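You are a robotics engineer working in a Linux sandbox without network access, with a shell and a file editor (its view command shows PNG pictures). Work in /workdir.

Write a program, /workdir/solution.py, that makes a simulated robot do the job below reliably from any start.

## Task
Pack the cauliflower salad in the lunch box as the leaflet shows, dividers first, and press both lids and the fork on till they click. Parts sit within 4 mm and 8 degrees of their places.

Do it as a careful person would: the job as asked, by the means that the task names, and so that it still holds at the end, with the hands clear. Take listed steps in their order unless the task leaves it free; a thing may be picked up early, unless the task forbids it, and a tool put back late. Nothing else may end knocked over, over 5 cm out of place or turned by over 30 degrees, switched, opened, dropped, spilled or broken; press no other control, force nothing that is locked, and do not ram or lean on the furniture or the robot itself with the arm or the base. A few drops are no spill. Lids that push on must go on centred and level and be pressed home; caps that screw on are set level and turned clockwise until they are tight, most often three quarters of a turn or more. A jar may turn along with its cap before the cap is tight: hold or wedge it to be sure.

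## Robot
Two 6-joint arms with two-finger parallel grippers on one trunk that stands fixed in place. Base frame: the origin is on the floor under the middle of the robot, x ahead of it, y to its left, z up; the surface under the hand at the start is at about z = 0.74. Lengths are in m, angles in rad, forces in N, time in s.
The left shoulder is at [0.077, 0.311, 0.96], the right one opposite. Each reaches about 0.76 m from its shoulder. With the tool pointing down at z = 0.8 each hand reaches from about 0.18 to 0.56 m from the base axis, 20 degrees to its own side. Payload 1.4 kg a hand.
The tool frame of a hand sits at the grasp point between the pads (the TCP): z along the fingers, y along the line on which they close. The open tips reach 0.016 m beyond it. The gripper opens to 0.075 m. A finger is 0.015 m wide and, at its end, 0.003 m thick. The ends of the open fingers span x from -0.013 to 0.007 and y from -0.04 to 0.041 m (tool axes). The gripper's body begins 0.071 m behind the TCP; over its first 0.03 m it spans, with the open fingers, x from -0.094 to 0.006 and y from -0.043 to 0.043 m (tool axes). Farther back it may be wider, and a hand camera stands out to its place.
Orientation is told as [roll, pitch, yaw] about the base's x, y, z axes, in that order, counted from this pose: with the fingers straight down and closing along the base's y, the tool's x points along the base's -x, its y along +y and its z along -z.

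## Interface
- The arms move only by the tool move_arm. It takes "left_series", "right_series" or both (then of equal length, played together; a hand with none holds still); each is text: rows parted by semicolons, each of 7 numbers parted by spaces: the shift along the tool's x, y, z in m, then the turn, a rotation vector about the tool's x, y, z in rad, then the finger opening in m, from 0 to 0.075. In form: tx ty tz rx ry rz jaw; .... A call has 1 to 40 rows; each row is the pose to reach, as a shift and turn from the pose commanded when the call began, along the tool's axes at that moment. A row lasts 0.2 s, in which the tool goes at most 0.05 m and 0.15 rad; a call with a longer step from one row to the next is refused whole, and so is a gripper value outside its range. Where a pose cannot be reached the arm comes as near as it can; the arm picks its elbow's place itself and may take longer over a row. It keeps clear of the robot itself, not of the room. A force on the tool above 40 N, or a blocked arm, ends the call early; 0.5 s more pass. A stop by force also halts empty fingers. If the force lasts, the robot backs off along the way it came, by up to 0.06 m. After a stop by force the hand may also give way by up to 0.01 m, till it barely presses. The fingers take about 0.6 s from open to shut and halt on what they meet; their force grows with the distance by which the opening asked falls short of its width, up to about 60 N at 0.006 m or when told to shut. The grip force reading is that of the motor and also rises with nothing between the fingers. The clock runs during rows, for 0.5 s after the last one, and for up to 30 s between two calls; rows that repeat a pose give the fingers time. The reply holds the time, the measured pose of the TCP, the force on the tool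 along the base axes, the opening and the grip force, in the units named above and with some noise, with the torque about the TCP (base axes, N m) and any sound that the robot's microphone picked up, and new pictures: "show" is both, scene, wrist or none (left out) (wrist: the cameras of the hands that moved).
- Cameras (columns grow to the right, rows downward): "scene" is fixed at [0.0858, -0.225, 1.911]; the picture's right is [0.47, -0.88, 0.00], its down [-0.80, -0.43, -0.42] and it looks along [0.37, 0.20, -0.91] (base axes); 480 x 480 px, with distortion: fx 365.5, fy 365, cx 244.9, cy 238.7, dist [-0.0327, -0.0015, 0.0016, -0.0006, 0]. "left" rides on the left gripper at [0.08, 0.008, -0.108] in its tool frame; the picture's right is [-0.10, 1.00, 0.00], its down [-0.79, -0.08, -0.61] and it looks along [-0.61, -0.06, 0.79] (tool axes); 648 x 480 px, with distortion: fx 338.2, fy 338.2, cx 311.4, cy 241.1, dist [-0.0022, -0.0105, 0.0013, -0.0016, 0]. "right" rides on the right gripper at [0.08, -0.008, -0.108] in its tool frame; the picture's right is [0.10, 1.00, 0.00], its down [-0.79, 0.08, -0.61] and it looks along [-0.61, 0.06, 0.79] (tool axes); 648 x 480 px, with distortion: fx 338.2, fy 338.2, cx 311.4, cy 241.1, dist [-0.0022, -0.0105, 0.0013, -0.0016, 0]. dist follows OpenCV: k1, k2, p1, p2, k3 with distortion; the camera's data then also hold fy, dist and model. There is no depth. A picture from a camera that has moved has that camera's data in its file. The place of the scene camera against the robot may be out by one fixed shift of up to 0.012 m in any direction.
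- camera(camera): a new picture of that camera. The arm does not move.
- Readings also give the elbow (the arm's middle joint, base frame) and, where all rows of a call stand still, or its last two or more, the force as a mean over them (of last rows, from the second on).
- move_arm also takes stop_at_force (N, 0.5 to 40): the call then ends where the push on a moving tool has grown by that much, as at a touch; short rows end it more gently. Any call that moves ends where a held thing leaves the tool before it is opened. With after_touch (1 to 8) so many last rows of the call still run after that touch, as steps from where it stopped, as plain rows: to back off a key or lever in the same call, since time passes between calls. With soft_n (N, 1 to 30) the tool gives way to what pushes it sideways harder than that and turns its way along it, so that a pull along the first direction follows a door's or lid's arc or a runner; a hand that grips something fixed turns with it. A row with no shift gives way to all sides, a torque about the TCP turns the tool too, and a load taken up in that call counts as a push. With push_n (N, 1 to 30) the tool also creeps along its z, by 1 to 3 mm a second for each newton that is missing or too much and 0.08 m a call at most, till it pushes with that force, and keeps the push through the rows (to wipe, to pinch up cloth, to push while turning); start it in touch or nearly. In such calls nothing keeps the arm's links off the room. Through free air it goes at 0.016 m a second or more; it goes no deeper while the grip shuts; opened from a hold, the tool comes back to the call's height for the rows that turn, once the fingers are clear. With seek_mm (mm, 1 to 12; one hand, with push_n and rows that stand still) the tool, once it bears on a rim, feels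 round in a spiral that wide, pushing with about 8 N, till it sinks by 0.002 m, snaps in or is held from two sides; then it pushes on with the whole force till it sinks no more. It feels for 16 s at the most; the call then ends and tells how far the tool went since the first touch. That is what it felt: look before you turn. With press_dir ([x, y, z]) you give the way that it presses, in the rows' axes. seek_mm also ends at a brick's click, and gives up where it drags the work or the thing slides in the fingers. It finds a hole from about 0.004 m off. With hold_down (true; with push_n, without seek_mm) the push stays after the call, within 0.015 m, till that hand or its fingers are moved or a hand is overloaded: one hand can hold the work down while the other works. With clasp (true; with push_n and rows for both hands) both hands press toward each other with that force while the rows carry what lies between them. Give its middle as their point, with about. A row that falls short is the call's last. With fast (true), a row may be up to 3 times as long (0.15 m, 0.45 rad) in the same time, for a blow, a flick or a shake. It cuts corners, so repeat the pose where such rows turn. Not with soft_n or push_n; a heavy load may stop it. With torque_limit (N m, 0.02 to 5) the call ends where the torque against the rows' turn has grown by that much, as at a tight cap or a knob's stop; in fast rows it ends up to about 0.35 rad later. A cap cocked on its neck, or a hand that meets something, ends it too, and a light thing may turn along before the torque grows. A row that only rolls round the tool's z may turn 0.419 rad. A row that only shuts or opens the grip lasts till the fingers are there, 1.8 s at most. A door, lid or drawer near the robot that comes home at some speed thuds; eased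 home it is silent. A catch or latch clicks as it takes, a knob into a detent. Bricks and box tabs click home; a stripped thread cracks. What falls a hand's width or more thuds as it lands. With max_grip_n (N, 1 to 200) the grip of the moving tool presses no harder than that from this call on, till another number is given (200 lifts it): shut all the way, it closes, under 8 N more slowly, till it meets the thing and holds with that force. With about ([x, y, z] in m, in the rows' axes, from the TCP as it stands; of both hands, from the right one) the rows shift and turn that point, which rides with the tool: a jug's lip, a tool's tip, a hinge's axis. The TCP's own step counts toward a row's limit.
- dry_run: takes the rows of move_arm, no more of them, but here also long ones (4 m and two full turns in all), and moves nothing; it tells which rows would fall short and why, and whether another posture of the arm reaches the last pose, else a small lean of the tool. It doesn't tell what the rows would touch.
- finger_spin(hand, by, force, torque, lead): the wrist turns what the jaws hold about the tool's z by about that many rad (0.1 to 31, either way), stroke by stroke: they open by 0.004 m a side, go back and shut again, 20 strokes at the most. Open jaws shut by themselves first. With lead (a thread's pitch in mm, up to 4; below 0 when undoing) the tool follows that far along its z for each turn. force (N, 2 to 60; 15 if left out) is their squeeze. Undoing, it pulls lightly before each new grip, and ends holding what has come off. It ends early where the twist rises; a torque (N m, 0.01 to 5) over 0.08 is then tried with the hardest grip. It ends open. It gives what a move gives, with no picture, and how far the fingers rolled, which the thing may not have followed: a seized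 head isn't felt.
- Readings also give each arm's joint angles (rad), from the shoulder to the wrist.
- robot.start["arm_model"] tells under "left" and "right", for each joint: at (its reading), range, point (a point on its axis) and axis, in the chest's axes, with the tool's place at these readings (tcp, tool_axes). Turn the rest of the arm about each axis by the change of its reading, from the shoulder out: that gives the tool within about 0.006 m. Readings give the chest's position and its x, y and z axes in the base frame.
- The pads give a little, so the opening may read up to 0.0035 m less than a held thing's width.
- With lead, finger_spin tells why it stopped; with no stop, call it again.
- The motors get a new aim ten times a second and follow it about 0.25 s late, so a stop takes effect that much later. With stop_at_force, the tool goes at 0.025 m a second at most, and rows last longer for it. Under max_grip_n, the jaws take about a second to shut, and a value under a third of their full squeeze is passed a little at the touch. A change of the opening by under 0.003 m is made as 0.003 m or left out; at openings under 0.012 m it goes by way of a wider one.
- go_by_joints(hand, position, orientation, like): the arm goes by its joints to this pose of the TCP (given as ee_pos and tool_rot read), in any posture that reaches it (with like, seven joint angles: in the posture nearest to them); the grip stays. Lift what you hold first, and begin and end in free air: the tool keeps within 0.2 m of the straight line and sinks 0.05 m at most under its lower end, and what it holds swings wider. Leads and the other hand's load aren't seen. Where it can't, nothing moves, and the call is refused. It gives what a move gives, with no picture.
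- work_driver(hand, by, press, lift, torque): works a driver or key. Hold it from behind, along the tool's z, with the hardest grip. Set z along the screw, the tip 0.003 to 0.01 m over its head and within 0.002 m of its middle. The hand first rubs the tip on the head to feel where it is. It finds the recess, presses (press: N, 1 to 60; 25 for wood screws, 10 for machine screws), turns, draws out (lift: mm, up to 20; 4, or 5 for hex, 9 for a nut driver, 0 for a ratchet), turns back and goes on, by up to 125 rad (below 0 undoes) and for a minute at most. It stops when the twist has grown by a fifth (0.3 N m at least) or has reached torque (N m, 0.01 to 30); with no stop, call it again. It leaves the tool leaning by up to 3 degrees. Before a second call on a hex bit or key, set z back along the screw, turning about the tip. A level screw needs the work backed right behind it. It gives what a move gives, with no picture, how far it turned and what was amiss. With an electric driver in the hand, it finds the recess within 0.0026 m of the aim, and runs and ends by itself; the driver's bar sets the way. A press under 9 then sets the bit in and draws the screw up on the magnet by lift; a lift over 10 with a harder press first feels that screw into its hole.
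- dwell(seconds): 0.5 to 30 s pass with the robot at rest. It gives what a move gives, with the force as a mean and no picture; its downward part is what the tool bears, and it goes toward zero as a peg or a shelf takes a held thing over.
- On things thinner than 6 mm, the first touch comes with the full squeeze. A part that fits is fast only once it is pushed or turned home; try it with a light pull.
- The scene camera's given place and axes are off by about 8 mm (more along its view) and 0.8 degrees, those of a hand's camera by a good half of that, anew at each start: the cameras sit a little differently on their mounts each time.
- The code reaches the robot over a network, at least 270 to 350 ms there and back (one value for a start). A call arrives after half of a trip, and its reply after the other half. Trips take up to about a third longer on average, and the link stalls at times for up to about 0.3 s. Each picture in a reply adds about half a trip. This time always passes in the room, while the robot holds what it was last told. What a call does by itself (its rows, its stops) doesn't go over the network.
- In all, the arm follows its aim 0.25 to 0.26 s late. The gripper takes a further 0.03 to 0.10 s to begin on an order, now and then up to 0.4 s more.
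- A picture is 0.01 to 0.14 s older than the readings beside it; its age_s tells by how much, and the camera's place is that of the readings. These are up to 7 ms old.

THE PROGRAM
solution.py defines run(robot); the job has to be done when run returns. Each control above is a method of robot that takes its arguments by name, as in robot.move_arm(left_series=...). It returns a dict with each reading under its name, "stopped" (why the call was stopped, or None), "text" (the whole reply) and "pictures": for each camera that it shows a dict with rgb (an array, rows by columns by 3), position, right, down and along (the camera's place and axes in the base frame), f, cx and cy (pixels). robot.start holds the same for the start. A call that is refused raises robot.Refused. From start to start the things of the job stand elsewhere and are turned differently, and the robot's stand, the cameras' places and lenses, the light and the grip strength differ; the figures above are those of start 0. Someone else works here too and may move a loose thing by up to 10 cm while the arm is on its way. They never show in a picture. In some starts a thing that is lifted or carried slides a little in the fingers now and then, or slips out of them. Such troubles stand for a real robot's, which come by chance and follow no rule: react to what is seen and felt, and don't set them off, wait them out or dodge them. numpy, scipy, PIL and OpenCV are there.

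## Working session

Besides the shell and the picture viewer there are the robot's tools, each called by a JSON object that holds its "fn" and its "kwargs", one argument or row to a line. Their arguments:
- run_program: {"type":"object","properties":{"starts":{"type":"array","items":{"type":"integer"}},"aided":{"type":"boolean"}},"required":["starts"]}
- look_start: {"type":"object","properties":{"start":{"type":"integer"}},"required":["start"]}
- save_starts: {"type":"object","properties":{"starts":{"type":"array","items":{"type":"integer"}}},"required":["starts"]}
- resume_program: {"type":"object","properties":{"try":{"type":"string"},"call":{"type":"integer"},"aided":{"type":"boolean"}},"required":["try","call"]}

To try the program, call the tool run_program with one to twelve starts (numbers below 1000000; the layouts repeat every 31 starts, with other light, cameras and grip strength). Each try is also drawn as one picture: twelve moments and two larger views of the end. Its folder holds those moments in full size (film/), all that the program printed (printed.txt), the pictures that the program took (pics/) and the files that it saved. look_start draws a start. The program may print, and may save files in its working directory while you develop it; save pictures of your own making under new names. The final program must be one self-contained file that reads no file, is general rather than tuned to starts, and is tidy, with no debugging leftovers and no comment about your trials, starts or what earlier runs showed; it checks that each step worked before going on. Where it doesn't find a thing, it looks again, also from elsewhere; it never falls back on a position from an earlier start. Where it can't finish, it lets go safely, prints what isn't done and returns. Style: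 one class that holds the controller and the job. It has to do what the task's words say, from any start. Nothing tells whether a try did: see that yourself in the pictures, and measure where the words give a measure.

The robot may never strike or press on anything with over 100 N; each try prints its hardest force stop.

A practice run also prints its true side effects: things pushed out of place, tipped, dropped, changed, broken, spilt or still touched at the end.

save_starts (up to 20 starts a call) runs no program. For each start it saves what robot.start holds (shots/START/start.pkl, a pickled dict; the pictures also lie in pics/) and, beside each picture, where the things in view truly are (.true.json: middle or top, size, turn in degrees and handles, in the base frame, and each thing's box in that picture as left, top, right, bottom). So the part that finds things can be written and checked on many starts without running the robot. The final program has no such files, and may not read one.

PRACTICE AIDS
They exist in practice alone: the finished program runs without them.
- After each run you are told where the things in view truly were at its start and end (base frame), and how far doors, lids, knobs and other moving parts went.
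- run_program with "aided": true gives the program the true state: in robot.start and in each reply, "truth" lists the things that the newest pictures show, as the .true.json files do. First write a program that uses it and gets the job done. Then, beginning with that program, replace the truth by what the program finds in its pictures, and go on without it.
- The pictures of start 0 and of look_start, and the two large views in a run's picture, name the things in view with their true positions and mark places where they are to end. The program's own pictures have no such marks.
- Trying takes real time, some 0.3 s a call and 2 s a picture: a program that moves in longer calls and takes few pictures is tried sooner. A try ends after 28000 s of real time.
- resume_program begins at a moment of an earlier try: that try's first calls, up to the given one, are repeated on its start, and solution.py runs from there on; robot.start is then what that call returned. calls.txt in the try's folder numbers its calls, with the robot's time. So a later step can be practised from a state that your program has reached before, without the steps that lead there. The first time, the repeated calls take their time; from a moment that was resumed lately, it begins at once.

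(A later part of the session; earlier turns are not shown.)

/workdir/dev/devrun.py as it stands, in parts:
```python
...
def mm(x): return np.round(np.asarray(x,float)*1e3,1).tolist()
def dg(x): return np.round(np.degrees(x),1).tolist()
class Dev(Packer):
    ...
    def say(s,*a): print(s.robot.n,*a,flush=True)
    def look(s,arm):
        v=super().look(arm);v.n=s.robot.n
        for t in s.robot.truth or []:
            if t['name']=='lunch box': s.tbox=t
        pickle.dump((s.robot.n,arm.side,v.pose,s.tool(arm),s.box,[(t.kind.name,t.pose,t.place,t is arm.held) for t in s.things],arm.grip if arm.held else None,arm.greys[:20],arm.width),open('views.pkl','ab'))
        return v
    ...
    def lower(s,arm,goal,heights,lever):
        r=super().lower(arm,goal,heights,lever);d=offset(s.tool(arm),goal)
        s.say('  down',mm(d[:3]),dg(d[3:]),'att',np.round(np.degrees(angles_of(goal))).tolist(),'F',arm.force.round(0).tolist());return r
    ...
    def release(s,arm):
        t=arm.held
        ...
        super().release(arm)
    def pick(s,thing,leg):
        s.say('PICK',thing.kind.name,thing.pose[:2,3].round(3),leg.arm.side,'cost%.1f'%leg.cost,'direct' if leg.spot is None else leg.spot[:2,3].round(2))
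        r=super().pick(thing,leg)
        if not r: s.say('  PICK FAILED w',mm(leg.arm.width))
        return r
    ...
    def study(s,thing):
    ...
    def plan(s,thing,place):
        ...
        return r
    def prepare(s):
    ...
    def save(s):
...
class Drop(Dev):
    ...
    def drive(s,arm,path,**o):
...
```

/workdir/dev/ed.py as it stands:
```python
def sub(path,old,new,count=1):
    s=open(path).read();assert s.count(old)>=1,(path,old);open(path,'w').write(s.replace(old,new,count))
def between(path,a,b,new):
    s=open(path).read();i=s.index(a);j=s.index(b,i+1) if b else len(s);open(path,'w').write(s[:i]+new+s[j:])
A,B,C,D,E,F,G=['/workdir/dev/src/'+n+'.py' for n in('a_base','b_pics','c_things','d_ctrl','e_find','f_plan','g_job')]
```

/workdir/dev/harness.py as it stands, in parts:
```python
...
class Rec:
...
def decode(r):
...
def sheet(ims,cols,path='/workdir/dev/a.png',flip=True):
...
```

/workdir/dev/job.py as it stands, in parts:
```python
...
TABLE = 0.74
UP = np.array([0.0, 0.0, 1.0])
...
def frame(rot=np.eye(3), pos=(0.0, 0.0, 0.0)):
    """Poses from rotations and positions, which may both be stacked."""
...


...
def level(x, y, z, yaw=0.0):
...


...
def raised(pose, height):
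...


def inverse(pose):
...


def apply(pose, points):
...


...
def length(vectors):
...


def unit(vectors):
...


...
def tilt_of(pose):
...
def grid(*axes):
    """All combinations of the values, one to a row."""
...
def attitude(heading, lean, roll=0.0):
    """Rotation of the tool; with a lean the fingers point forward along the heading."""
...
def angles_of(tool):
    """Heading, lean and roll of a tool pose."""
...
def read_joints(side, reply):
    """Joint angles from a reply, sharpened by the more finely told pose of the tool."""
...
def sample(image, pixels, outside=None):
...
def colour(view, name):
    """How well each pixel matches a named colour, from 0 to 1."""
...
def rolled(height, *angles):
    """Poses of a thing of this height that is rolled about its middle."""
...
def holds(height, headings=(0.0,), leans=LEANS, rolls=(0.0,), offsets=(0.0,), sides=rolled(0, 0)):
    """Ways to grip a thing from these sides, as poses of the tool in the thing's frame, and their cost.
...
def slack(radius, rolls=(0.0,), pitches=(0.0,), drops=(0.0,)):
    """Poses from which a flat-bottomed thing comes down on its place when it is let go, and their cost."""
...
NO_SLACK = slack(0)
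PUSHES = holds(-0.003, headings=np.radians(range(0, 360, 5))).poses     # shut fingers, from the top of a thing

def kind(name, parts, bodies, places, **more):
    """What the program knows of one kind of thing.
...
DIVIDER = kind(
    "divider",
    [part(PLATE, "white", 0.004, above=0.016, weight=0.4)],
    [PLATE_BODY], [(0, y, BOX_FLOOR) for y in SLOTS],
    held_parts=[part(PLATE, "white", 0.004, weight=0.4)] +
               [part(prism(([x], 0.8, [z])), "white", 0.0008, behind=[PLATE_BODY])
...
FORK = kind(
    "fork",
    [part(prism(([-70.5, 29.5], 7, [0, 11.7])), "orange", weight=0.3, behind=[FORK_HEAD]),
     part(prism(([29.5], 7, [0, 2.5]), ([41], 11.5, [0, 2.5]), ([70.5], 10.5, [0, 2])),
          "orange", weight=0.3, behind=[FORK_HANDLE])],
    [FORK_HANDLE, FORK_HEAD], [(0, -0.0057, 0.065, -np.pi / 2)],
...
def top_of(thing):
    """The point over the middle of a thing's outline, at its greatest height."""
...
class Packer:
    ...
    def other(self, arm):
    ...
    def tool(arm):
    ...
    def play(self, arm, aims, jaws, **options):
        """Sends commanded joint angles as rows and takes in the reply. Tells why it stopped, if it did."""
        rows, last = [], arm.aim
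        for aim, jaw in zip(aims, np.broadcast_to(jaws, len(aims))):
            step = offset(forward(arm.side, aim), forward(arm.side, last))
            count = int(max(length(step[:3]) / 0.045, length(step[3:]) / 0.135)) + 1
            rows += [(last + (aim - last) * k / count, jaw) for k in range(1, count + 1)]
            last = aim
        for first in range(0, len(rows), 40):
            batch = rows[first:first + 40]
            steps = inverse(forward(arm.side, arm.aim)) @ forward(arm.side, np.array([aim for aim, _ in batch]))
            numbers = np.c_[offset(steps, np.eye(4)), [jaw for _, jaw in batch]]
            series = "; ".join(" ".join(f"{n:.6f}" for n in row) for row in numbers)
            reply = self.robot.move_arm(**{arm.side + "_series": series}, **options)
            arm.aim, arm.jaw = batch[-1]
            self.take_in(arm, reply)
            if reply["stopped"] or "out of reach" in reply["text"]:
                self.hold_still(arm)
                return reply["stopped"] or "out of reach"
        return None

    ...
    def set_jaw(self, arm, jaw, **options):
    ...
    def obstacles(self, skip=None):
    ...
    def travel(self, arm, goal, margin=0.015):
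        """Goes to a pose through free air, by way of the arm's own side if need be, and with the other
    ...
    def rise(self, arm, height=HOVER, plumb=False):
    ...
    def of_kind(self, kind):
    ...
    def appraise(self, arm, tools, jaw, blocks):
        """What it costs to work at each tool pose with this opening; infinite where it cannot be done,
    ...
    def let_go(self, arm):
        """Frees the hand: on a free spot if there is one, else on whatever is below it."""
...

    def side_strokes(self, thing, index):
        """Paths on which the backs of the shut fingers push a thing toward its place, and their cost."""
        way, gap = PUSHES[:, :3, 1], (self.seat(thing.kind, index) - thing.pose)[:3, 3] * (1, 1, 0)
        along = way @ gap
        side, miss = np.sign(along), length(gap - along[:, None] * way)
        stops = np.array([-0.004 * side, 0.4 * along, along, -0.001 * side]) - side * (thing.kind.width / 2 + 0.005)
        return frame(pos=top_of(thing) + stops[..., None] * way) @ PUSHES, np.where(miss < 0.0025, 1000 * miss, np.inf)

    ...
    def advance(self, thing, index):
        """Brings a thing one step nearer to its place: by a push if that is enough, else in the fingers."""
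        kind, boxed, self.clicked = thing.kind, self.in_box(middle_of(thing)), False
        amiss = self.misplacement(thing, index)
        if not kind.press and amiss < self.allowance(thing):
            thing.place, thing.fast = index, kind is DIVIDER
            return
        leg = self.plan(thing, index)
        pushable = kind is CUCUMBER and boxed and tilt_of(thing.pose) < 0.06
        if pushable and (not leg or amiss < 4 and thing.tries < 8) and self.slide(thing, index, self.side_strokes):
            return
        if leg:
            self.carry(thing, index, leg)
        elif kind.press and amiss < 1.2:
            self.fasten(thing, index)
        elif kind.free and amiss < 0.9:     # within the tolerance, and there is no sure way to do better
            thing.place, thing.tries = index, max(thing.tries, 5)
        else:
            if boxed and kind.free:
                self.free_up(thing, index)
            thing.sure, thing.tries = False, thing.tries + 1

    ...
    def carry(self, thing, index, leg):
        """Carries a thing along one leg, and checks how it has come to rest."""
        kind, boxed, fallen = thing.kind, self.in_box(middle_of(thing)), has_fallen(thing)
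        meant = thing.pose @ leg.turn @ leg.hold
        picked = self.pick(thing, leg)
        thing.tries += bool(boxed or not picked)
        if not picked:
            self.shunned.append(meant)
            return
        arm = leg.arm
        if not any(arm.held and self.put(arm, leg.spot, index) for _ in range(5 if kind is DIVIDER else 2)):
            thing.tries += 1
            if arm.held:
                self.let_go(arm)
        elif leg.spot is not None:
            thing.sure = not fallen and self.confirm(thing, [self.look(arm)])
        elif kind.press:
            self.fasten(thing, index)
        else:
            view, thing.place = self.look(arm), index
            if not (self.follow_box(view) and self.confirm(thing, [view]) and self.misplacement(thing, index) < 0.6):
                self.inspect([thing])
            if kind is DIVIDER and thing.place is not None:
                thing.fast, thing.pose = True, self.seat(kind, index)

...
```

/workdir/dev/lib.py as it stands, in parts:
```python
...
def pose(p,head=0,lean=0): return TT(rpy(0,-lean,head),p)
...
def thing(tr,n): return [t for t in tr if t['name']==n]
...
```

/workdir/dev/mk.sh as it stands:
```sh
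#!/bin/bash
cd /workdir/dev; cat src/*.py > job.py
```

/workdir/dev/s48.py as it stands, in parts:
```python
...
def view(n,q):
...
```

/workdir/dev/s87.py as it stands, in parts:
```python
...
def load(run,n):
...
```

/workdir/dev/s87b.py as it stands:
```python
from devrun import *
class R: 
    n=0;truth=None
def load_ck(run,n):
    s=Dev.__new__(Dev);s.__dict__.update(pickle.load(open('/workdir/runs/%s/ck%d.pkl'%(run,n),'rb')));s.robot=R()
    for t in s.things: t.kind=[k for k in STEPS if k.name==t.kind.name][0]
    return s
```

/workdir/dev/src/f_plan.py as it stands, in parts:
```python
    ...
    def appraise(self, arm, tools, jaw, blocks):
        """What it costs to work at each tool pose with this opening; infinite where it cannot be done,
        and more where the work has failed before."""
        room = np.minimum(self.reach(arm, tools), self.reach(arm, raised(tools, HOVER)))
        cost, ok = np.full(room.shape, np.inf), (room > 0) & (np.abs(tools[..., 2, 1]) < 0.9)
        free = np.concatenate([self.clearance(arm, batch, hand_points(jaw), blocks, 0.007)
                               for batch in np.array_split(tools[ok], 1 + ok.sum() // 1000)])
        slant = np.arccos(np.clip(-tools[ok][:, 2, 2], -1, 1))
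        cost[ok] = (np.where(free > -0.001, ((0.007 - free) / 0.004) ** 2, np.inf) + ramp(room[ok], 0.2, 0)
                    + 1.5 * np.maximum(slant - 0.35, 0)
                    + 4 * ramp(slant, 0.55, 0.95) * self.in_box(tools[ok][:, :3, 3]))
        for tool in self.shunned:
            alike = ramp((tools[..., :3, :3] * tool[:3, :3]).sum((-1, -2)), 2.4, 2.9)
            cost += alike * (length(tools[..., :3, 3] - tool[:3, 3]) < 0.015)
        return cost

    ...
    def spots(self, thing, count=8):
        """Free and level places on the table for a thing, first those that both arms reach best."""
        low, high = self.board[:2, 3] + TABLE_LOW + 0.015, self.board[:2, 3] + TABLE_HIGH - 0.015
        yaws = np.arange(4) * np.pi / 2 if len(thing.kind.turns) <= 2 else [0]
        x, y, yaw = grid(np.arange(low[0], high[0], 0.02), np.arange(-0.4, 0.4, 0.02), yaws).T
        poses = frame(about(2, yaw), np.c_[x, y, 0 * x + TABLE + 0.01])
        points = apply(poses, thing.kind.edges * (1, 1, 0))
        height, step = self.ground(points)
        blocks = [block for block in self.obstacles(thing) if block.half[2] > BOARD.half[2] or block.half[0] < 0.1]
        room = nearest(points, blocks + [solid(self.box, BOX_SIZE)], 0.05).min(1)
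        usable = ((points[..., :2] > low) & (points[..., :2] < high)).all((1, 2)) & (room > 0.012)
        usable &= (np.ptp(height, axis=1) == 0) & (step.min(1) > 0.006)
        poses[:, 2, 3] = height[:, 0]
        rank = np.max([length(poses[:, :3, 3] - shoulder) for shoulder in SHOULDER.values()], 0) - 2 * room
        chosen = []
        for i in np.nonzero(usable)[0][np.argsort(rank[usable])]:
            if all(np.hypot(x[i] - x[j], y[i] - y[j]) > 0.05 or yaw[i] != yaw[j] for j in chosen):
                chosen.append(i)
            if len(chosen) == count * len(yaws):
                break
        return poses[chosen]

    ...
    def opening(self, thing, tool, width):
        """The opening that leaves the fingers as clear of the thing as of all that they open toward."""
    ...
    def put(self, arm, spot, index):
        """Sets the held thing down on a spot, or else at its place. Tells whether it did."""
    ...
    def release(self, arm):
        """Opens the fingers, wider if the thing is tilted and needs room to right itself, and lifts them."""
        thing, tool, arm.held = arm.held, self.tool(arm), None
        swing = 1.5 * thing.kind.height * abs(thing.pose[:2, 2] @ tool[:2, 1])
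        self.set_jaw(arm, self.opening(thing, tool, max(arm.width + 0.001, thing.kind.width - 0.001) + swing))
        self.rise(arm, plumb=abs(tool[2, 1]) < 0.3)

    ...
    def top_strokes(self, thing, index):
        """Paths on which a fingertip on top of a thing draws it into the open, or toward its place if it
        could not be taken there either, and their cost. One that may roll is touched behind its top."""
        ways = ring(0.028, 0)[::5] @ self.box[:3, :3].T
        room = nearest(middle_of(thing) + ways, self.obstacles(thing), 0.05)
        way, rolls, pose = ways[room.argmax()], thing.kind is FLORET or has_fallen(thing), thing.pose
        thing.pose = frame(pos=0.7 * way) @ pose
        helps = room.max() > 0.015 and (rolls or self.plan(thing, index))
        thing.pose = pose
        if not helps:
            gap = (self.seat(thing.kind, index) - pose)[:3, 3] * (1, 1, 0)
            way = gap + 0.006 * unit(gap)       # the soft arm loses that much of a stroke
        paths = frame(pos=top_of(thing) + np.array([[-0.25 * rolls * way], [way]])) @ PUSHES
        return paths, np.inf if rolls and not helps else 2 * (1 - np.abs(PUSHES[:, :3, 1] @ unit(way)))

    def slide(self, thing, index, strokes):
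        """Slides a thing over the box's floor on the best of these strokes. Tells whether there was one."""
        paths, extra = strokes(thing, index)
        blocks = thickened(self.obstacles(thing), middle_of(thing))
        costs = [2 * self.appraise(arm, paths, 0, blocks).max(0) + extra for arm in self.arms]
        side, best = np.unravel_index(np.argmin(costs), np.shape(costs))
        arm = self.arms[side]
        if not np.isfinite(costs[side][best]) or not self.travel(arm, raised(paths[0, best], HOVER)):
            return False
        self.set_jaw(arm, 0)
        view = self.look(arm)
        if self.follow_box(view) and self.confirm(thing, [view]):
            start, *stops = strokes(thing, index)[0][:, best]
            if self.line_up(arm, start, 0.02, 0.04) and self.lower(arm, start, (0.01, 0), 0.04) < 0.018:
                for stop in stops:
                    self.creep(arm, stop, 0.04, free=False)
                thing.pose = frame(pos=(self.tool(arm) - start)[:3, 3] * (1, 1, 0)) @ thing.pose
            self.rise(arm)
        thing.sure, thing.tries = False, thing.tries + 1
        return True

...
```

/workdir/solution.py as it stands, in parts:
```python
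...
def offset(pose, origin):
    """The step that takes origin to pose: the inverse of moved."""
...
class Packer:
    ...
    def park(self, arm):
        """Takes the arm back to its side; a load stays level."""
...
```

```bash
cd /workdir/dev; cat > s131.py <<'EOF'
from devrun import *
L=load('/workdir/runs/046_start109')
ims=[]
for n in (1229,1238,1290,1302): 
    r=decode(L[n][2]);print(n,L[n][0])
    ims+= [p['rgb'] for p in r['pictures'].values()]
sheet(ims,2)
EOF
OMP_NUM_THREADS=1 python s131.py; grep -n "def filling" -A32 src/b_pics.py; grep -n "def spot" -A12 src/b_pics.py
```

```text
1229 camera
1238 camera
1290 camera
1302 camera
230:def filling(views, pose, area, screens, lenient):
231-    """How well the pictures show the colour of a spot, from 0 to 1. If lenient, glare counts as hidden."""
232-    points = apply(pose, area.points)
233-    count = len(points) / 8
234-    total = count * (0.25 * area.poor + 0.75 * area.good)
235-    for view in views:
236-        pixels = project(view, points)
237-        free = sample(view.gripper, pixels, outside=1.0).ravel() < 0.5
238-        if lenient:
239-            free &= sample(view.image, pixels).min(-1).ravel() < 0.85 * view.ceiling
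240-        for block in list(screens) + carried(pose, area.behind):
241-            free &= ~blocked(view.pose[:3, 3], points, block)
242-        total, count = total + sample(colour(view, area.colour), pixels).ravel()[free].sum(), count + free.sum()
243-    return float(ramp(total / count, area.poor, area.good))
244-
245-
246-def hollow(views, pose):
247-    """Whether the pot's lid shows its open side at the top of this pose. The wall inside its rim is
248-    then much darker than the rim."""
249-    shades = [1.0]
250-    for view in views:
251-        rim, wall = (project(view, apply(pose, ring(radius, 0.012))) for radius in (0.024, 0.0205))
252-        free = sample(view.gripper, rim, outside=1.0) + sample(view.gripper, wall, outside=1.0) == 0
253-        free &= sample(colour(view, "green"), rim) > 0.5
254-        shades += list(sample(view.image, wall)[free, 1] / sample(view.image, rim)[free, 1])
255-    return np.percentile(shades, 20) < 0.75
256-
257-
258-def box_guesses(view):
259-    """Rough poses of the box from the largest filled patches of its colour. Such a patch may be cut
260-    off at any side, and the camera's pitch may be well off."""
261-    filled = cv2.morphologyEx((colour(view, "teal") > 0.5).astype(np.uint8), cv2.MORPH_CLOSE, disc(3))
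262-    for pixels in blobs(cv2.morphologyEx(filled, cv2.MORPH_OPEN, disc(4)), 3000)[:2]:
225:def spot(points, name, poor=0.1, good=0.5, behind=()):
226-    """Points within a thing, the colour that they show, and what share of it is poor or good."""
227-    return Record(points=points, colour=name, poor=poor, good=good, behind=behind)
228-
229-
230-def filling(views, pose, area, screens, lenient):
231-    """How well the pictures show the colour of a spot, from 0 to 1. If lenient, glare counts as hidden."""
232-    points = apply(pose, area.points)
233-    count = len(points) / 8
234-    total = count * (0.25 * area.poor + 0.75 * area.good)
235-    for view in views:
236-        pixels = project(view, points)
237-        free = sample(view.gripper, pixels, outside=1.0).ravel() < 0.5
```

View /workdir/dev/a.png

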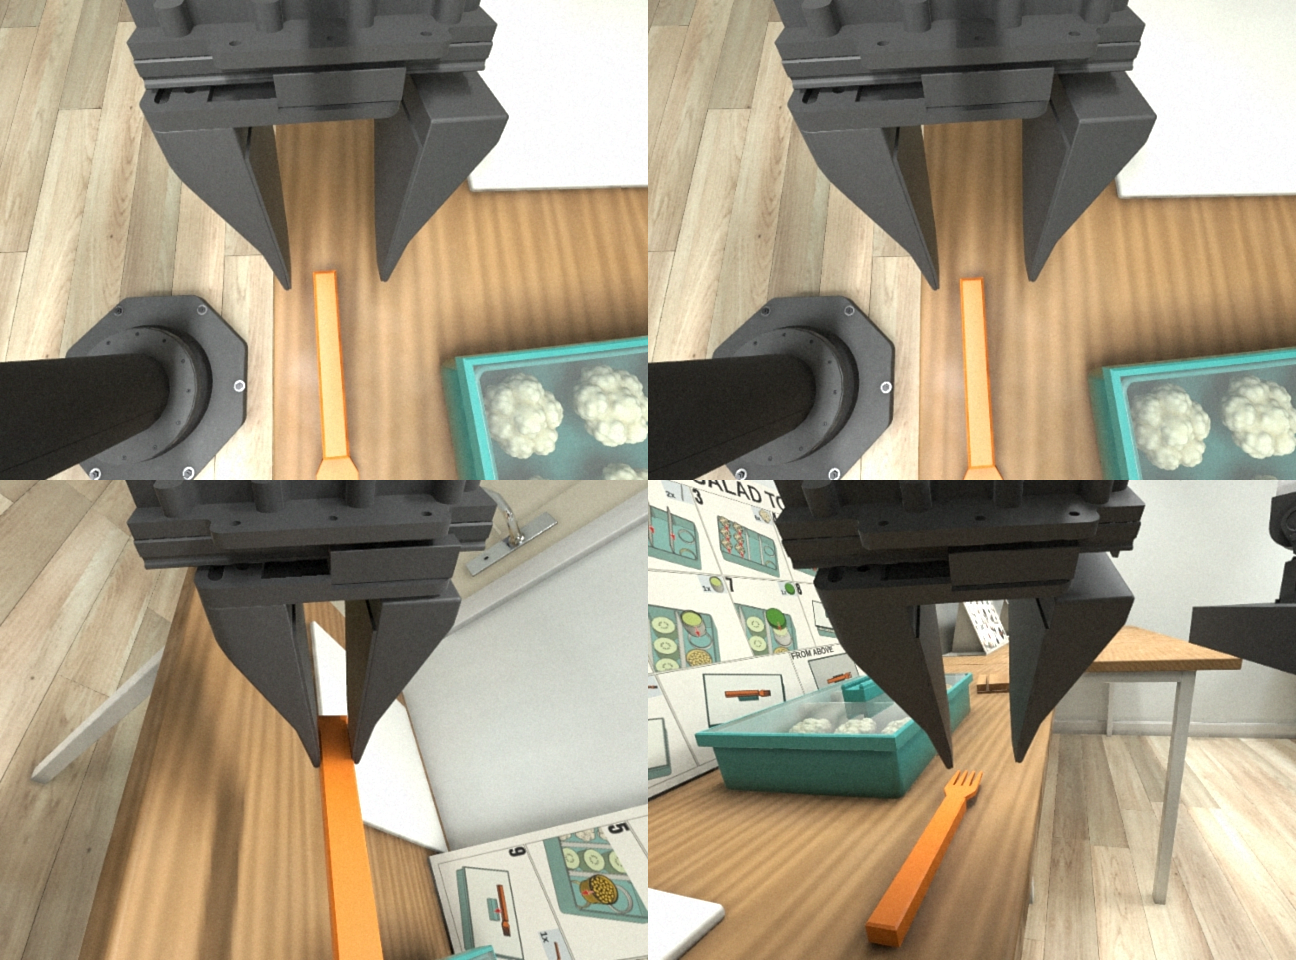

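```bash
cd /workdir/dev; sed -n 1,135p src/b_pics.py; cat > s132.py <<'EOF'
from devrun import *
L=load('/workdir/runs/046_start109')
im=decode(L[1229][2])['pictures']['left']['rgb'][::-1,::-1]
print(im[280:460:20,328],im[300:460:40,290])
EOF
OMP_NUM_THREADS=1 python s132.py
```

```text
# ---------------------------------------------------------------------------------- pictures

def lens(view, points):
    """Pixels of points that are given in the camera's own frame."""
    x, y = np.moveaxis(points[..., :2] / np.maximum(points[..., 2:], 1e-3), -1, 0)
    k1, k2, p1, p2, k3 = view.dist
    r = np.minimum(x * x + y * y, 2.5)
    gain = 1 + r * (k1 + r * (k2 + r * k3))
    bent = np.stack([x * gain + 2 * p1 * x * y + p2 * (r + 2 * x * x),
                     y * gain + 2 * p2 * x * y + p1 * (r + 2 * y * y)], -1)
    return bent * view.focal + view.centre


def project(view, points):
    return lens(view, (points - view.pose[:3, 3]) @ view.pose[:3, :3])


def rays(view, pixels):
    matrix = np.array([[view.focal[0], 0, view.centre[0]], [0, view.focal[1], view.centre[1]], [0, 0, 1]])
    flat = cv2.undistortPoints(np.array(pixels, float).reshape(-1, 1, 2), matrix, view.dist).reshape(-1, 2)
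    return np.c_[flat, np.ones(len(flat))] @ view.pose[:3, :3].T


def on_height(view, pixels, z):
    """Where the pixels' lines of sight meet a level plane."""
    way = rays(view, pixels)
    return view.pose[:3, 3] + way * ((z - view.pose[2, 3]) / np.minimum(way[:, 2], -0.05))[:, None]


def in_view(view, point):
    """Whether the point is in the picture and not behind the gripper."""
    ahead = unit(point - view.pose[:3, 3]) @ view.pose[:3, 2] > 0.5
    return ahead and sample(view.gripper, project(view, point[None]), outside=1.0).item() < 0.5


def sample(image, pixels, outside=None):
    pixels = np.clip(pixels, -1e4, 1e4).astype(np.float32).reshape((len(pixels), -1, 2))
    border = dict(borderMode=cv2.BORDER_REPLICATE) if outside is None else dict(borderValue=outside)
    return cv2.remap(image, pixels[..., 0], pixels[..., 1], cv2.INTER_LINEAR, **border)


def ramp(values, low, high):
    return np.clip((values - low) / (high - low), 0, 1).astype(np.float32)


def disc(radius):
    return cv2.getStructuringElement(cv2.MORPH_ELLIPSE, (2 * radius + 1, 2 * radius + 1))


def blobs(mask, least):
    """The pixels (column, row) of each connected patch of at least that area, the largest first."""
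    count, labels, stats, _ = cv2.connectedComponentsWithStats(mask.astype(np.uint8))
    order = sorted(range(1, count), key=lambda i: -stats[i, cv2.CC_STAT_AREA])
    return [np.argwhere(labels == i)[:, ::-1] for i in order if stats[i, cv2.CC_STAT_AREA] >= least]


def band(values, a, b, c, d):
    return ramp(values, a, b) * ramp(values, d, c)


def colour(view, name):
    """How well each pixel matches a named colour, from 0 to 1."""
    if name not in view.colours:
        r, g, b = np.moveaxis(cv2.GaussianBlur(view.image, (0, 0), 0.7) + 6, -1, 0)
        view.colours[name] = COLOURS[name](np.log(r / g), np.log(b / g), g).astype(np.float16)
    return view.colours[name].astype(np.float32)


# By the logarithms of red and of blue over green, and by brightness, in pictures that give the gripper this grey.
GRIPPER_GREY = 42.5
COLOURS = {
    "teal": lambda r, b, g: ramp(r - np.minimum(b + 0.1, 0), -0.13, -0.32),
    "not teal": lambda r, b, g: 1 - COLOURS["teal"](r, b, g),
    "white": lambda r, b, g: band(r, -0.45, -0.25, 0.08, 0.16) * ramp(b, -0.24, -0.14) * ramp(g, 55, 80),
    "cream": lambda r, b, g: band(r + 0.7 * b, -0.4, -0.22, -0.01, 0.03) * band(b, -0.26, -0.19, -0.05, -0.015)
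                             * ramp(g, 50, 75),
    "pale green": lambda r, b, g: band(r, -0.33, -0.24, -0.03, 0.03) * band(b, -0.62, -0.52, -0.17, -0.09)
                                  * ramp(g, 65, 95),
    "stalk": lambda r, b, g: ramp(r + b, -0.11, -0.16) * band(b, -0.5, -0.4, -0.15, -0.11)
                             * band(r, -0.3, -0.2, 0.12, 0.17),
    "dark green": lambda r, b, g: band(r - 0.3 * b, -0.42, -0.3, 0.3, 0.4) * ramp(r + b, -0.1, -0.22) * ramp(g, 85, 60),
    "cucumber": lambda r, b, g: np.maximum(COLOURS["pale green"](r, b, g), COLOURS["dark green"](r, b, g)),
    "pot": lambda r, b, g: np.maximum(COLOURS["pale green"](r, b, g), COLOURS["white"](r, b, g)),
    "green": lambda r, b, g: ramp(r, 0.0, -0.2) * ramp(b, -0.45, -0.62) * ramp(g, 25, 40),
    "yellow": lambda r, b, g: band(r, -0.2, -0.05, 0.4, 0.48) * ramp(b, -0.45, -0.7),
    "orange": lambda r, b, g: ramp(r, 0.27, 0.4) * ramp(b + 3 * r, -0.1, 0.2),
}


def cleared(view):
    """The view with the contrast restored that the box's hazy lid takes away."""
    image = np.clip(125 + 1.7 * (view.image - 125), 0, 255)
    return Record(**{**vars(view), "image": image, "colours": {}, "ceiling": 255})


def gripper_mask(view, mount, jaw):
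    """Where the fingers and the gripper's body cover the picture."""
    cuts = finger(jaw, np.array([16.0, 3, -10, -19, -31, -50, -70]))
    pieces = [np.vstack(pair) * (1, side, 1) for pair in zip(cuts, cuts[1:]) for side in (1, -1)]
    pieces.append(np.vstack([grid([-94, 6], [-20, 20], [-62]), grid([-94, 6], [-42, 42], [-70, -86])]))
    mask = np.zeros(view.image.shape[:2], np.uint8)
    for corners in pieces:
        pixels = lens(view, apply(inverse(mount), corners / 1000))
        cv2.fillConvexPoly(mask, cv2.convexHull(np.int32(np.rint(pixels))), 1)
    return mask


def grey_of(pixels):
    """The mean colour of the gripper's pixels, without glints and stray background."""
    light = pixels.sum(1)
    return pixels[light < 1.5 * np.median(light)].mean(0)


def fingertip_pixels(views):
    """The two fingertips: what stays dark while the background changes from picture to picture."""
    light = np.max([view.image.max(2) for view in views], 0).astype(np.float32)
    soft = cv2.GaussianBlur(light, (0, 0), 1)
    dark = soft < np.median(soft[440:, 250:400]) + 45
    pixels = blobs(cv2.morphologyEx(dark.astype(np.uint8), cv2.MORPH_OPEN, disc(2)), 1)[0]
    tips = []
    for half in (pixels[pixels[:, 0] < 310], pixels[pixels[:, 0] >= 310]):
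        u, v = np.rint(half[half[:, 1] <= half[:, 1].min() + 1].mean(0)).astype(int)
        patch = cv2.resize(light[v - 9:v + 12, u - 12:u + 13], None, fx=8, fy=8, interpolation=cv2.INTER_CUBIC)
        rows, columns = np.nonzero(patch < (np.median(patch[:32]) + patch[120:].min()) / 2)
        top = np.sort(rows)[20]
        tips.append((np.array([columns[rows < top + 16].mean(), top]) + 0.5) / 8 - 0.5 + (u - 12, v - 9))
    return np.array(tips)


def find_edges(view, name, pixels, normals, width):
    """The best edge along each outward normal: how far off it is, its merit, and whether the place
    is in view and not lost in glare. An edge counts most where the named colour ends at it."""
    steps = np.arange(-width - 4, width + 4.01, 0.5)
    strip = pixels[:, None] + steps[:, None] * normals[:, None]
[[253 204 119]
 [252 218 141]
 [254 225 152]
 [255 228 158]
 [255 232 164]
 [250 228 157]
 [252 229 162]
 [255 239 169]
 [253 230 161]] [[222 179 132]
 [241 197 149]
 [254 216 171]
 [249 201 153]]
```

```bash
cd /workdir/dev; cp -r src src_bak16; cat > e_.py <<'EOF'
from ed import *
sub(D,'''            if reply["stopped"] or "out of reach" in reply["text"]:
''','''            if reply["stopped"]:        # a stop also makes the idle arm's measured pose its commanded one
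                self.other(arm).aim = read_joints(self.other(arm).side, reply)
            if reply["stopped"] or "out of reach" in reply["text"]:
''')
sub(B,'''        free = sample(view.gripper, pixels, outside=1.0).ravel() < 0.5
        if lenient:
            free &= sample(view.image, pixels).min(-1).ravel() < 0.85 * view.ceiling
''','''        free = sample(view.gripper, pixels, outside=1.0).ravel() < 0.5
        shown, light = sample(colour(view, area.colour), pixels).ravel(), sample(view.image, pixels)[:, 0]
        if lenient:
            free &= (shown > 0.5) | (light.min(1) < 0.85 * view.ceiling) & (light.max(1) < 0.97 * view.ceiling)
''')
sub(B,'''total + sample(colour(view, area.colour), pixels).ravel()[free].sum(), count''','''total + shown[free].sum(), count''')
sub(F,'''        """Free and level places on the table for a thing, first those that both arms reach best."""''',
'''        """Free and level places on the table for a thing: first those that both arms reach best, and
        last those where the work has failed before."""''')
sub(F,'''        chosen = []
        for i in np.nonzero(usable)''','''        for tool in self.shunned:
            rank += 0.1 * (length(poses[:, :2, 3] - tool[:2, 3]) < 0.045)
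        chosen = []
        for i in np.nonzero(usable)''')
between(F,'''        swing = 1.5 * thing.kind.height''','''        self.rise(arm, plumb''','''        width = max(arm.width + 0.001, thing.kind.width - 0.001)
        self.set_jaw(arm, self.opening(thing, tool, width + 1.5 * thing.kind.height * abs(thing.pose[:2, 2] @ tool[:2, 1])))
        if arm.width < arm.jaw - 0.001:     # the fingers are wedged between walls, and would lift the box
            self.set_jaw(arm, (width + arm.width) / 2)
''')
sub(F,'''        self.set_jaw(arm, self.opening(thing, tool, width + 1.5 * thing.kind.height * abs(thing.pose[:2, 2] @ tool[:2, 1])))
''','''        swing = 1.5 * thing.kind.height * abs(thing.pose[:2, 2] @ tool[:2, 1])
        self.set_jaw(arm, self.opening(thing, tool, width + swing))
''')
between(F,'''        paths = frame(pos=top_of(thing) + np.array([[-0.25''','''
    def slide''','''        touches = top_of(thing) + np.outer((-0.007,) if rolls else (0, 0.01, -0.01), unit(way))
        paths = frame(pos=np.array([touches, touches + (1 + 0.25 * rolls) * way]))[:, :, None] @ PUSHES
        cost = 2 * (1 - np.abs(PUSHES[:, :3, 1] @ unit(way))) + 100 * length(touches - touches[0])[:, None]
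        return paths.reshape(2, -1, 4, 4), np.inf if rolls and not helps else cost.ravel()
''')
sub(G,'''        arm = leg.arm
        if not any(arm.held and self.put(arm, leg.spot, index) for _ in range(5 if kind is DIVIDER else 2)):''',
'''        arm, offers = leg.arm, 1 if leg.spot is not None else 5 if kind is DIVIDER else 2
        if not any(arm.held and self.put(arm, leg.spot, index) for _ in range(offers)):''')
EOF
python e_.py; ./mk.sh; grep -n "def top_strokes" -A20 src/f_plan.py; OMP_NUM_THREADS=1 python s128.py 2>&1 | grep -v "^    "
```

```text
295:    def top_strokes(self, thing, index):
296-        """Paths on which a fingertip on top of a thing draws it into the open, or toward its place if it
297-        could not be taken there either, and their cost. One that may roll is touched behind its top."""
298-        ways = ring(0.028, 0)[::5] @ self.box[:3, :3].T
299-        room = nearest(middle_of(thing) + ways, self.obstacles(thing), 0.05)
300-        way, rolls, pose = ways[room.argmax()], thing.kind is FLORET or has_fallen(thing), thing.pose
301-        thing.pose = frame(pos=0.7 * way) @ pose
302-        helps = room.max() > 0.015 and (rolls or self.plan(thing, index))
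303-        thing.pose = pose
304-        if not helps:
305-            gap = (self.seat(thing.kind, index) - pose)[:3, 3] * (1, 1, 0)
306-            way = gap + 0.006 * unit(gap)       # the soft arm loses that much of a stroke
307-        touches = top_of(thing) + np.outer((-0.007,) if rolls else (0, 0.01, -0.01), unit(way))
308-        paths = frame(pos=np.array([touches, touches + (1 + 0.25 * rolls) * way]))[:, :, None] @ PUSHES
309-        cost = 2 * (1 - np.abs(PUSHES[:, :3, 1] @ unit(way))) + 100 * length(touches - touches[0])[:, None]
310-        return paths.reshape(2, -1, 4, 4), np.inf if rolls and not helps else cost.ravel()
311-
312-    def slide(self, thing, index, strokes):
313-        """Slides a thing over the box's floor on the best of these strokes. Tells whether there was one."""
314-        paths, extra = strokes(thing, index)
315-        blocks = thickened(self.obstacles(thing), middle_of(thing))
[ 0.5538 -0.0382  0.7407] -2.9027608242497114 [0.6502 0.3094 0.74  ] 1 4
[49.9, 87.8, 3.8] 0 True
[49.9, 39.2, 3.8] 1 True
[-50.8, 39.3, 4.0] 3 True
[-1.1, 88.7, 4.0] 4 True
[-51.5, 87.7, 4.1] 2 True
[-1.9, 39.4, 4.2] 5 True
0 NO PLAN cucumber chunk [ 0.589 -0.053  0.745] 0.0
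[-9.9, -7.5, 0.0]
left 0 78 -4.6 [-5.0, 52.1, 0.0]
left 1 84 0.9 [-5.0, 44.7, 0.0]
right 0 165 -1.8 [30.0, 37.2, 0.0]
right 1 202 3.1 [0.0, 29.8, 0.0]
```

```bash
cd /workdir/dev; cat > e_.py <<'EOF'
from ed import *
sub(C,'''PUSHES = holds(-0.003, headings=np.radians(range(0, 360, 5))).poses     # shut fingers, from the top of a thing''',
'''# Poses of the shut fingers for a push, from the top of a thing.
PUSHES = holds(-0.003, np.radians(range(0, 360, 5)), np.arange(-0.39, 0.92, 0.04)).poses''')
EOF
python e_.py; ./mk.sh; time OMP_NUM_THREADS=1 python s128.py 2>&1 | grep -v "^    "; cat s125.py
```

```text
[ 0.5538 -0.0382  0.7407] -2.9027608242497114 [0.6502 0.3094 0.74  ] 1 4
[49.9, 87.8, 3.8] 0 True
[49.9, 39.2, 3.8] 1 True
[-50.8, 39.3, 4.0] 3 True
[-1.1, 88.7, 4.0] 4 True
[-51.5, 87.7, 4.1] 2 True
[-1.9, 39.4, 4.2] 5 True
0 NO PLAN cucumber chunk [ 0.589 -0.053  0.745] 0.0
[-9.9, -7.5, 0.0]
left 0 160 -3.9 [-5.0, 51.0, 0.0]
left 1 180 1.3 [-10.0, 48.7, 0.0]
right 0 437 4.8 [15.0, 30.4, -0.0]
right 1 542 5.0 [10.0, 30.4, 0.0]
from s120 import *
def state(bx=.591,by=-.026,yaw=1):
    s=load_ck('039_start16',sorted(int(f.split('ck')[-1][:-4]) for f in glob.glob('/workdir/runs/039_start16/ck*.pkl'))[5]);s.things=s.of_kind(DIVIDER);s.shunned=[]
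    s.box=level(bx,by,TABLE,np.radians(yaw));s.board=shift(bx-.591,by+.026)@s.board;s.room=ROBOT_BODY+carried(s.board,[BOARD,LEAFLET,WALL])
    for t in s.things: t.pose=s.box@DIVIDER.places[t.place]
    new=lambda k,i:Record(kind=k,pose=s.box@k.places[i],sure=True,place=i,fast=False,doubted=False,tries=0)
    s.things+=[new(FLORET,i) for i in range(6)]+[new(CUCUMBER,i) for i in range(3)];return s
def stroke(s,t,i,strokes):
    paths,extra=strokes(t,i);blocks=thickened(s.obstacles(t),middle_of(t))
    costs=[2*s.appraise(a,paths,0,blocks).max(0)+extra for a in s.arms];side,best=np.unravel_index(np.argmin(costs),np.shape(costs))
    return '%s %.1f %s'%('LR'[side],costs[side][best],np.round(dg(angles_of(paths[0,best]))).astype(int).tolist()) if np.isfinite(costs[side][best]) else '-'
def leg(s,t,i):
    l=Packer.plan(s,t,i)
    return '-' if l is None else '%s %.1f %s %s'%(l.arm.side[0],l.cost,np.round(dg(angles_of(t.pose@l.turn@l.hold))).astype(int).tolist(),'' if l.spot is None else 'relay')
if __name__=='__main__':
  s=state();s.things.pop();t=s.things[-1]
  for d in ((0,-3),(0,3),(3,0),(-3,0),(4,-3),(11,-1),(13,0),(17,1),(22,2),(26,5),(32,6)):
    t.pose=s.box@CUCUMBER.places[1]@shift(d[0]/1e3,d[1]/1e3);print(d,'side',stroke(s,t,1,s.side_strokes),'| top',stroke(s,t,1,s.top_strokes),'| plan',leg(s,t,1))
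real	0m4.048s
user	0m3.332s
sys	0m0.657s
```

```bash
cd /workdir/dev; cat > e_.py <<'EOF'
from ed import *
sub(F,'''    def side_strokes(self, thing, index):''','''    def turn_over(self, thing):
        """Turns the fork end over end: it is stood aslant on its tines, and then pivots between the
        fingertips as it is laid down. Tells whether there was a way."""
        share, spots, blocks = np.linspace(1, 0, 31), self.spots(thing), self.obstacles(thing)
        stands = frame(pos=np.outer(0.005 * (1 - share), UP)) @ slack(0.07, pitches=1.3 * share).poses
        heading, lean = grid((0, np.pi), np.arange(0.9, 1.46, 0.05)).T
        rots = attitude(heading, np.outer(share, lean * np.cos(heading)))
        paths = frame(rots, apply(stands, np.array([[-0.055, 0, 0.003]])) - rots @ (0.012 * UP))
        grips, paths = inverse(stands[0]) @ paths[0], spots[:, None, None] @ paths
        costs = np.array([self.appraise(arm, paths[:, ::5], FORK.width, blocks).max(1)
                          + self.appraise(arm, thing.pose @ grips, FORK.width + 0.004, blocks) for arm in self.arms])
        if not np.isfinite(costs).any():
            return False
        side, spot, best = np.unravel_index(costs.argmin(), costs.shape)
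        arm, path = self.arms[side], paths[spot, :, best]
        if not self.pick(thing, Record(arm=arm, hold=grips[best], turn=np.eye(4))):
            self.shunned.append(thing.pose @ grips[best])
        elif self.travel(arm, raised(path[0], 0.025)) and self.lower(arm, path[0], (0.01, 0), 0.1) < 0.01:
            self.drive(arm, path)
            thing.pose = spots[spot]
            if arm.held:
                self.release(arm)
        elif arm.held:
            self.shunned.append(path[0])
            self.let_go(arm)
        thing.sure = False
        return True

    def side_strokes(self, thing, index):''')
sub(G,'''        leg = self.plan(thing, index)
        pushable''','''        if kind is FORK and tilt_of(thing.pose) > 2.5 and self.turn_over(thing):
            return
        leg = self.plan(thing, index)
        pushable''')
EOF
python e_.py; ./mk.sh; python - <<'EOF'
s=open('/workdir/dev/devrun.py').read()
s=s.replace("""'cost%.1f'%leg.cost,'direct' if leg.spot is None else leg.spot[:2,3].round(2))""","""*(('cost%.1f'%leg.cost,'direct' if leg.spot is None else leg.spot[:2,3].round(2)) if hasattr(leg,'cost') else ('TURN',)))""")
open('/workdir/dev/devrun.py','w').write(s)
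EOF
cat > s133.py <<'EOF'
from s87b import *
class Stop(Exception): pass
def probe(s,t):
    def pick(thing,leg):
        import sys
        f=sys._getframe(1).f_locals
        raise Stop('%s %.1f take %s stand %s at %s'%(leg.arm.side[0],f['costs'].min(),np.round(dg(angles_of(thing.pose@leg.hold))).tolist(),np.round(dg(angles_of(f['path'][0]))).tolist(),f['spots'][f['spot']][:2,3].round(2)))
    s.pick=pick
    try: s.turn_over(t);return '-'
    except Stop as e: return str(e)
for run in ('046_start109','046_start129','046_start126','046_start131'):
    ns=sorted(int(f.split('ck')[-1][:-4]) for f in glob.glob('/workdir/runs/%s/ck*.pkl'%run))
    s=load_ck(run,ns[-1]);s.shunned=[];t=s.of_kind(FORK)[0];print(run,s.box[:2,3])
    for dx,dy,yaw in ((-.135,0,-90),(-.135,0,90),(-.14,.15,-60),(-.13,.2,0),(-.1,.2,180),(-.135,-.1,-100),(0,.2,-90),(-.1,-.22,-130)):
        t.pose=level(s.box[0,3]+dx,s.box[1,3]+dy,TABLE,np.radians(yaw))@rolled(.0117,np.pi)[0]
        t0=time.time();print('  ',dx,dy,yaw,probe(s,t),'%.1fs'%(time.time()-t0))
EOF
OMP_NUM_THREADS=1 python s133.py
```

```text
046_start109 [ 0.5845 -0.0299]
   -0.135 0 -90 l 3.4 take [-90.0, 28.0, 0.0] stand [90.0, -77.0, 0.0] at [0.49 0.2 ] 1.0s
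   -0.135 0 90 r 2.8 take [-90.0, -22.0, 0.0] stand [90.0, 83.0, -0.0] at [0.43 0.  ] 0.9s
   -0.14 0.15 -60 l 3.4 take [-60.0, 28.0, 0.0] stand [90.0, -77.0, 0.0] at [0.49 0.2 ] 0.9s
   -0.13 0.2 0 l 3.4 take [0.0, 28.0, -0.0] stand [90.0, -77.0, 0.0] at [0.49 0.2 ] 0.9s
   -0.1 0.2 180 - 0.9s
   -0.135 -0.1 -100 l 4.3 take [-100.0, 25.0, 0.0] stand [90.0, -80.0, 0.0] at [0.43 0.18] 0.9s
   0 0.2 -90 - 0.9s
   -0.1 -0.22 -130 - 0.9s
046_start129 [ 0.4484 -0.1104]
   -0.135 0 -90 r 2.7 take [90.0, -22.0, 0.0] stand [0.0, 83.0, 0.0] at [0.4  0.08] 1.0s
   -0.135 0 90 r 2.7 take [-90.0, -22.0, 0.0] stand [0.0, 83.0, 0.0] at [0.4  0.08] 1.0s
   -0.14 0.15 -60 l 3.5 take [-60.0, 22.0, 0.0] stand [90.0, -83.0, -0.0] at [0.28 0.18] 1.0s
   -0.13 0.2 0 - 1.0s
   -0.1 0.2 180 - 1.0s
   -0.135 -0.1 -100 l 3.4 take [-100.0, 25.0, 0.0] stand [90.0, -80.0, 0.0] at [0.28 0.18] 1.0s
   0 0.2 -90 - 0.9s
   -0.1 -0.22 -130 - 1.0s
046_start126 [0.5054 0.0245]
   -0.135 0 -90 l 3.3 take [90.0, -22.0, 0.0] stand [-90.0, 83.0, 0.0] at [0.33 0.  ] 0.9s
   -0.135 0 90 - 1.0s
   -0.14 0.15 -60 l 3.4 take [-60.0, 25.0, -0.0] stand [90.0, -80.0, 0.0] at [0.39 0.2 ] 1.0s
   -0.13 0.2 0 - 0.9s
   -0.1 0.2 180 - 1.0s
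   -0.135 -0.1 -100 l 3.4 take [-100.0, 25.0, 0.0] stand [90.0, -80.0, 0.0] at [0.39 0.2 ] 0.9s
   0 0.2 -90 - 0.9s
   -0.1 -0.22 -130 - 1.0s
046_start131 [0.5591 0.0742]
   -0.135 0 -90 l 2.7 take [90.0, -22.0, 0.0] stand [-90.0, 83.0, 0.0] at [0.38 0.  ] 0.9s
   -0.135 0 90 - 1.2s
   -0.14 0.15 -60 l 3.0 take [120.0, -37.0, 0.0] stand [-90.0, 69.0, 0.0] at [0.38 0.  ] 0.9s
   -0.13 0.2 0 l 3.5 take [0.0, 31.0, -0.0] stand [90.0, -74.0, 0.0] at [0.44 0.2 ] 0.9s
   -0.1 0.2 180 - 1.0s
   -0.135 -0.1 -100 l 3.7 take [-100.0, 25.0, 0.0] stand [90.0, -80.0, 0.0] at [0.44 0.2 ] 1.0s
   0 0.2 -90 - 1.0s
   -0.1 -0.22 -130 - 0.9s
```

```bash
cd /workdir/dev; cat > sol_turn.py <<'EOF'
import sys; sys.path.insert(0,'/workdir/dev')
from devrun import *
class T(Dev):
    def drive(s,arm,path,**o):
        if len(path)==31 and arm.held:
            for part in (path[:6],path[6:15],path[15:]):
                s.look(arm);r=super().drive(arm,part);s.say('  part',r,mm(offset(s.tool(arm),part[-1])[:3]),arm.force,mm(arm.width))
            s.look(arm);return r
        return super().drive(arm,path,**o)
def run(robot):
    s=T(Rec(robot));s.prepare();s.save()
    for k in range(3):
        t=s.of_kind(FORK)[0]
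        if tilt_of(t.pose)<1: t.pose=t.pose@rolled(.0117,np.pi)[0]
        s.say('TURN',s.turn_over(t));s.study(t);s.save()
    for a in s.arms: s.park(a)
EOF
cp sol_turn.py ../solution.py
```

```text
(no output)
```

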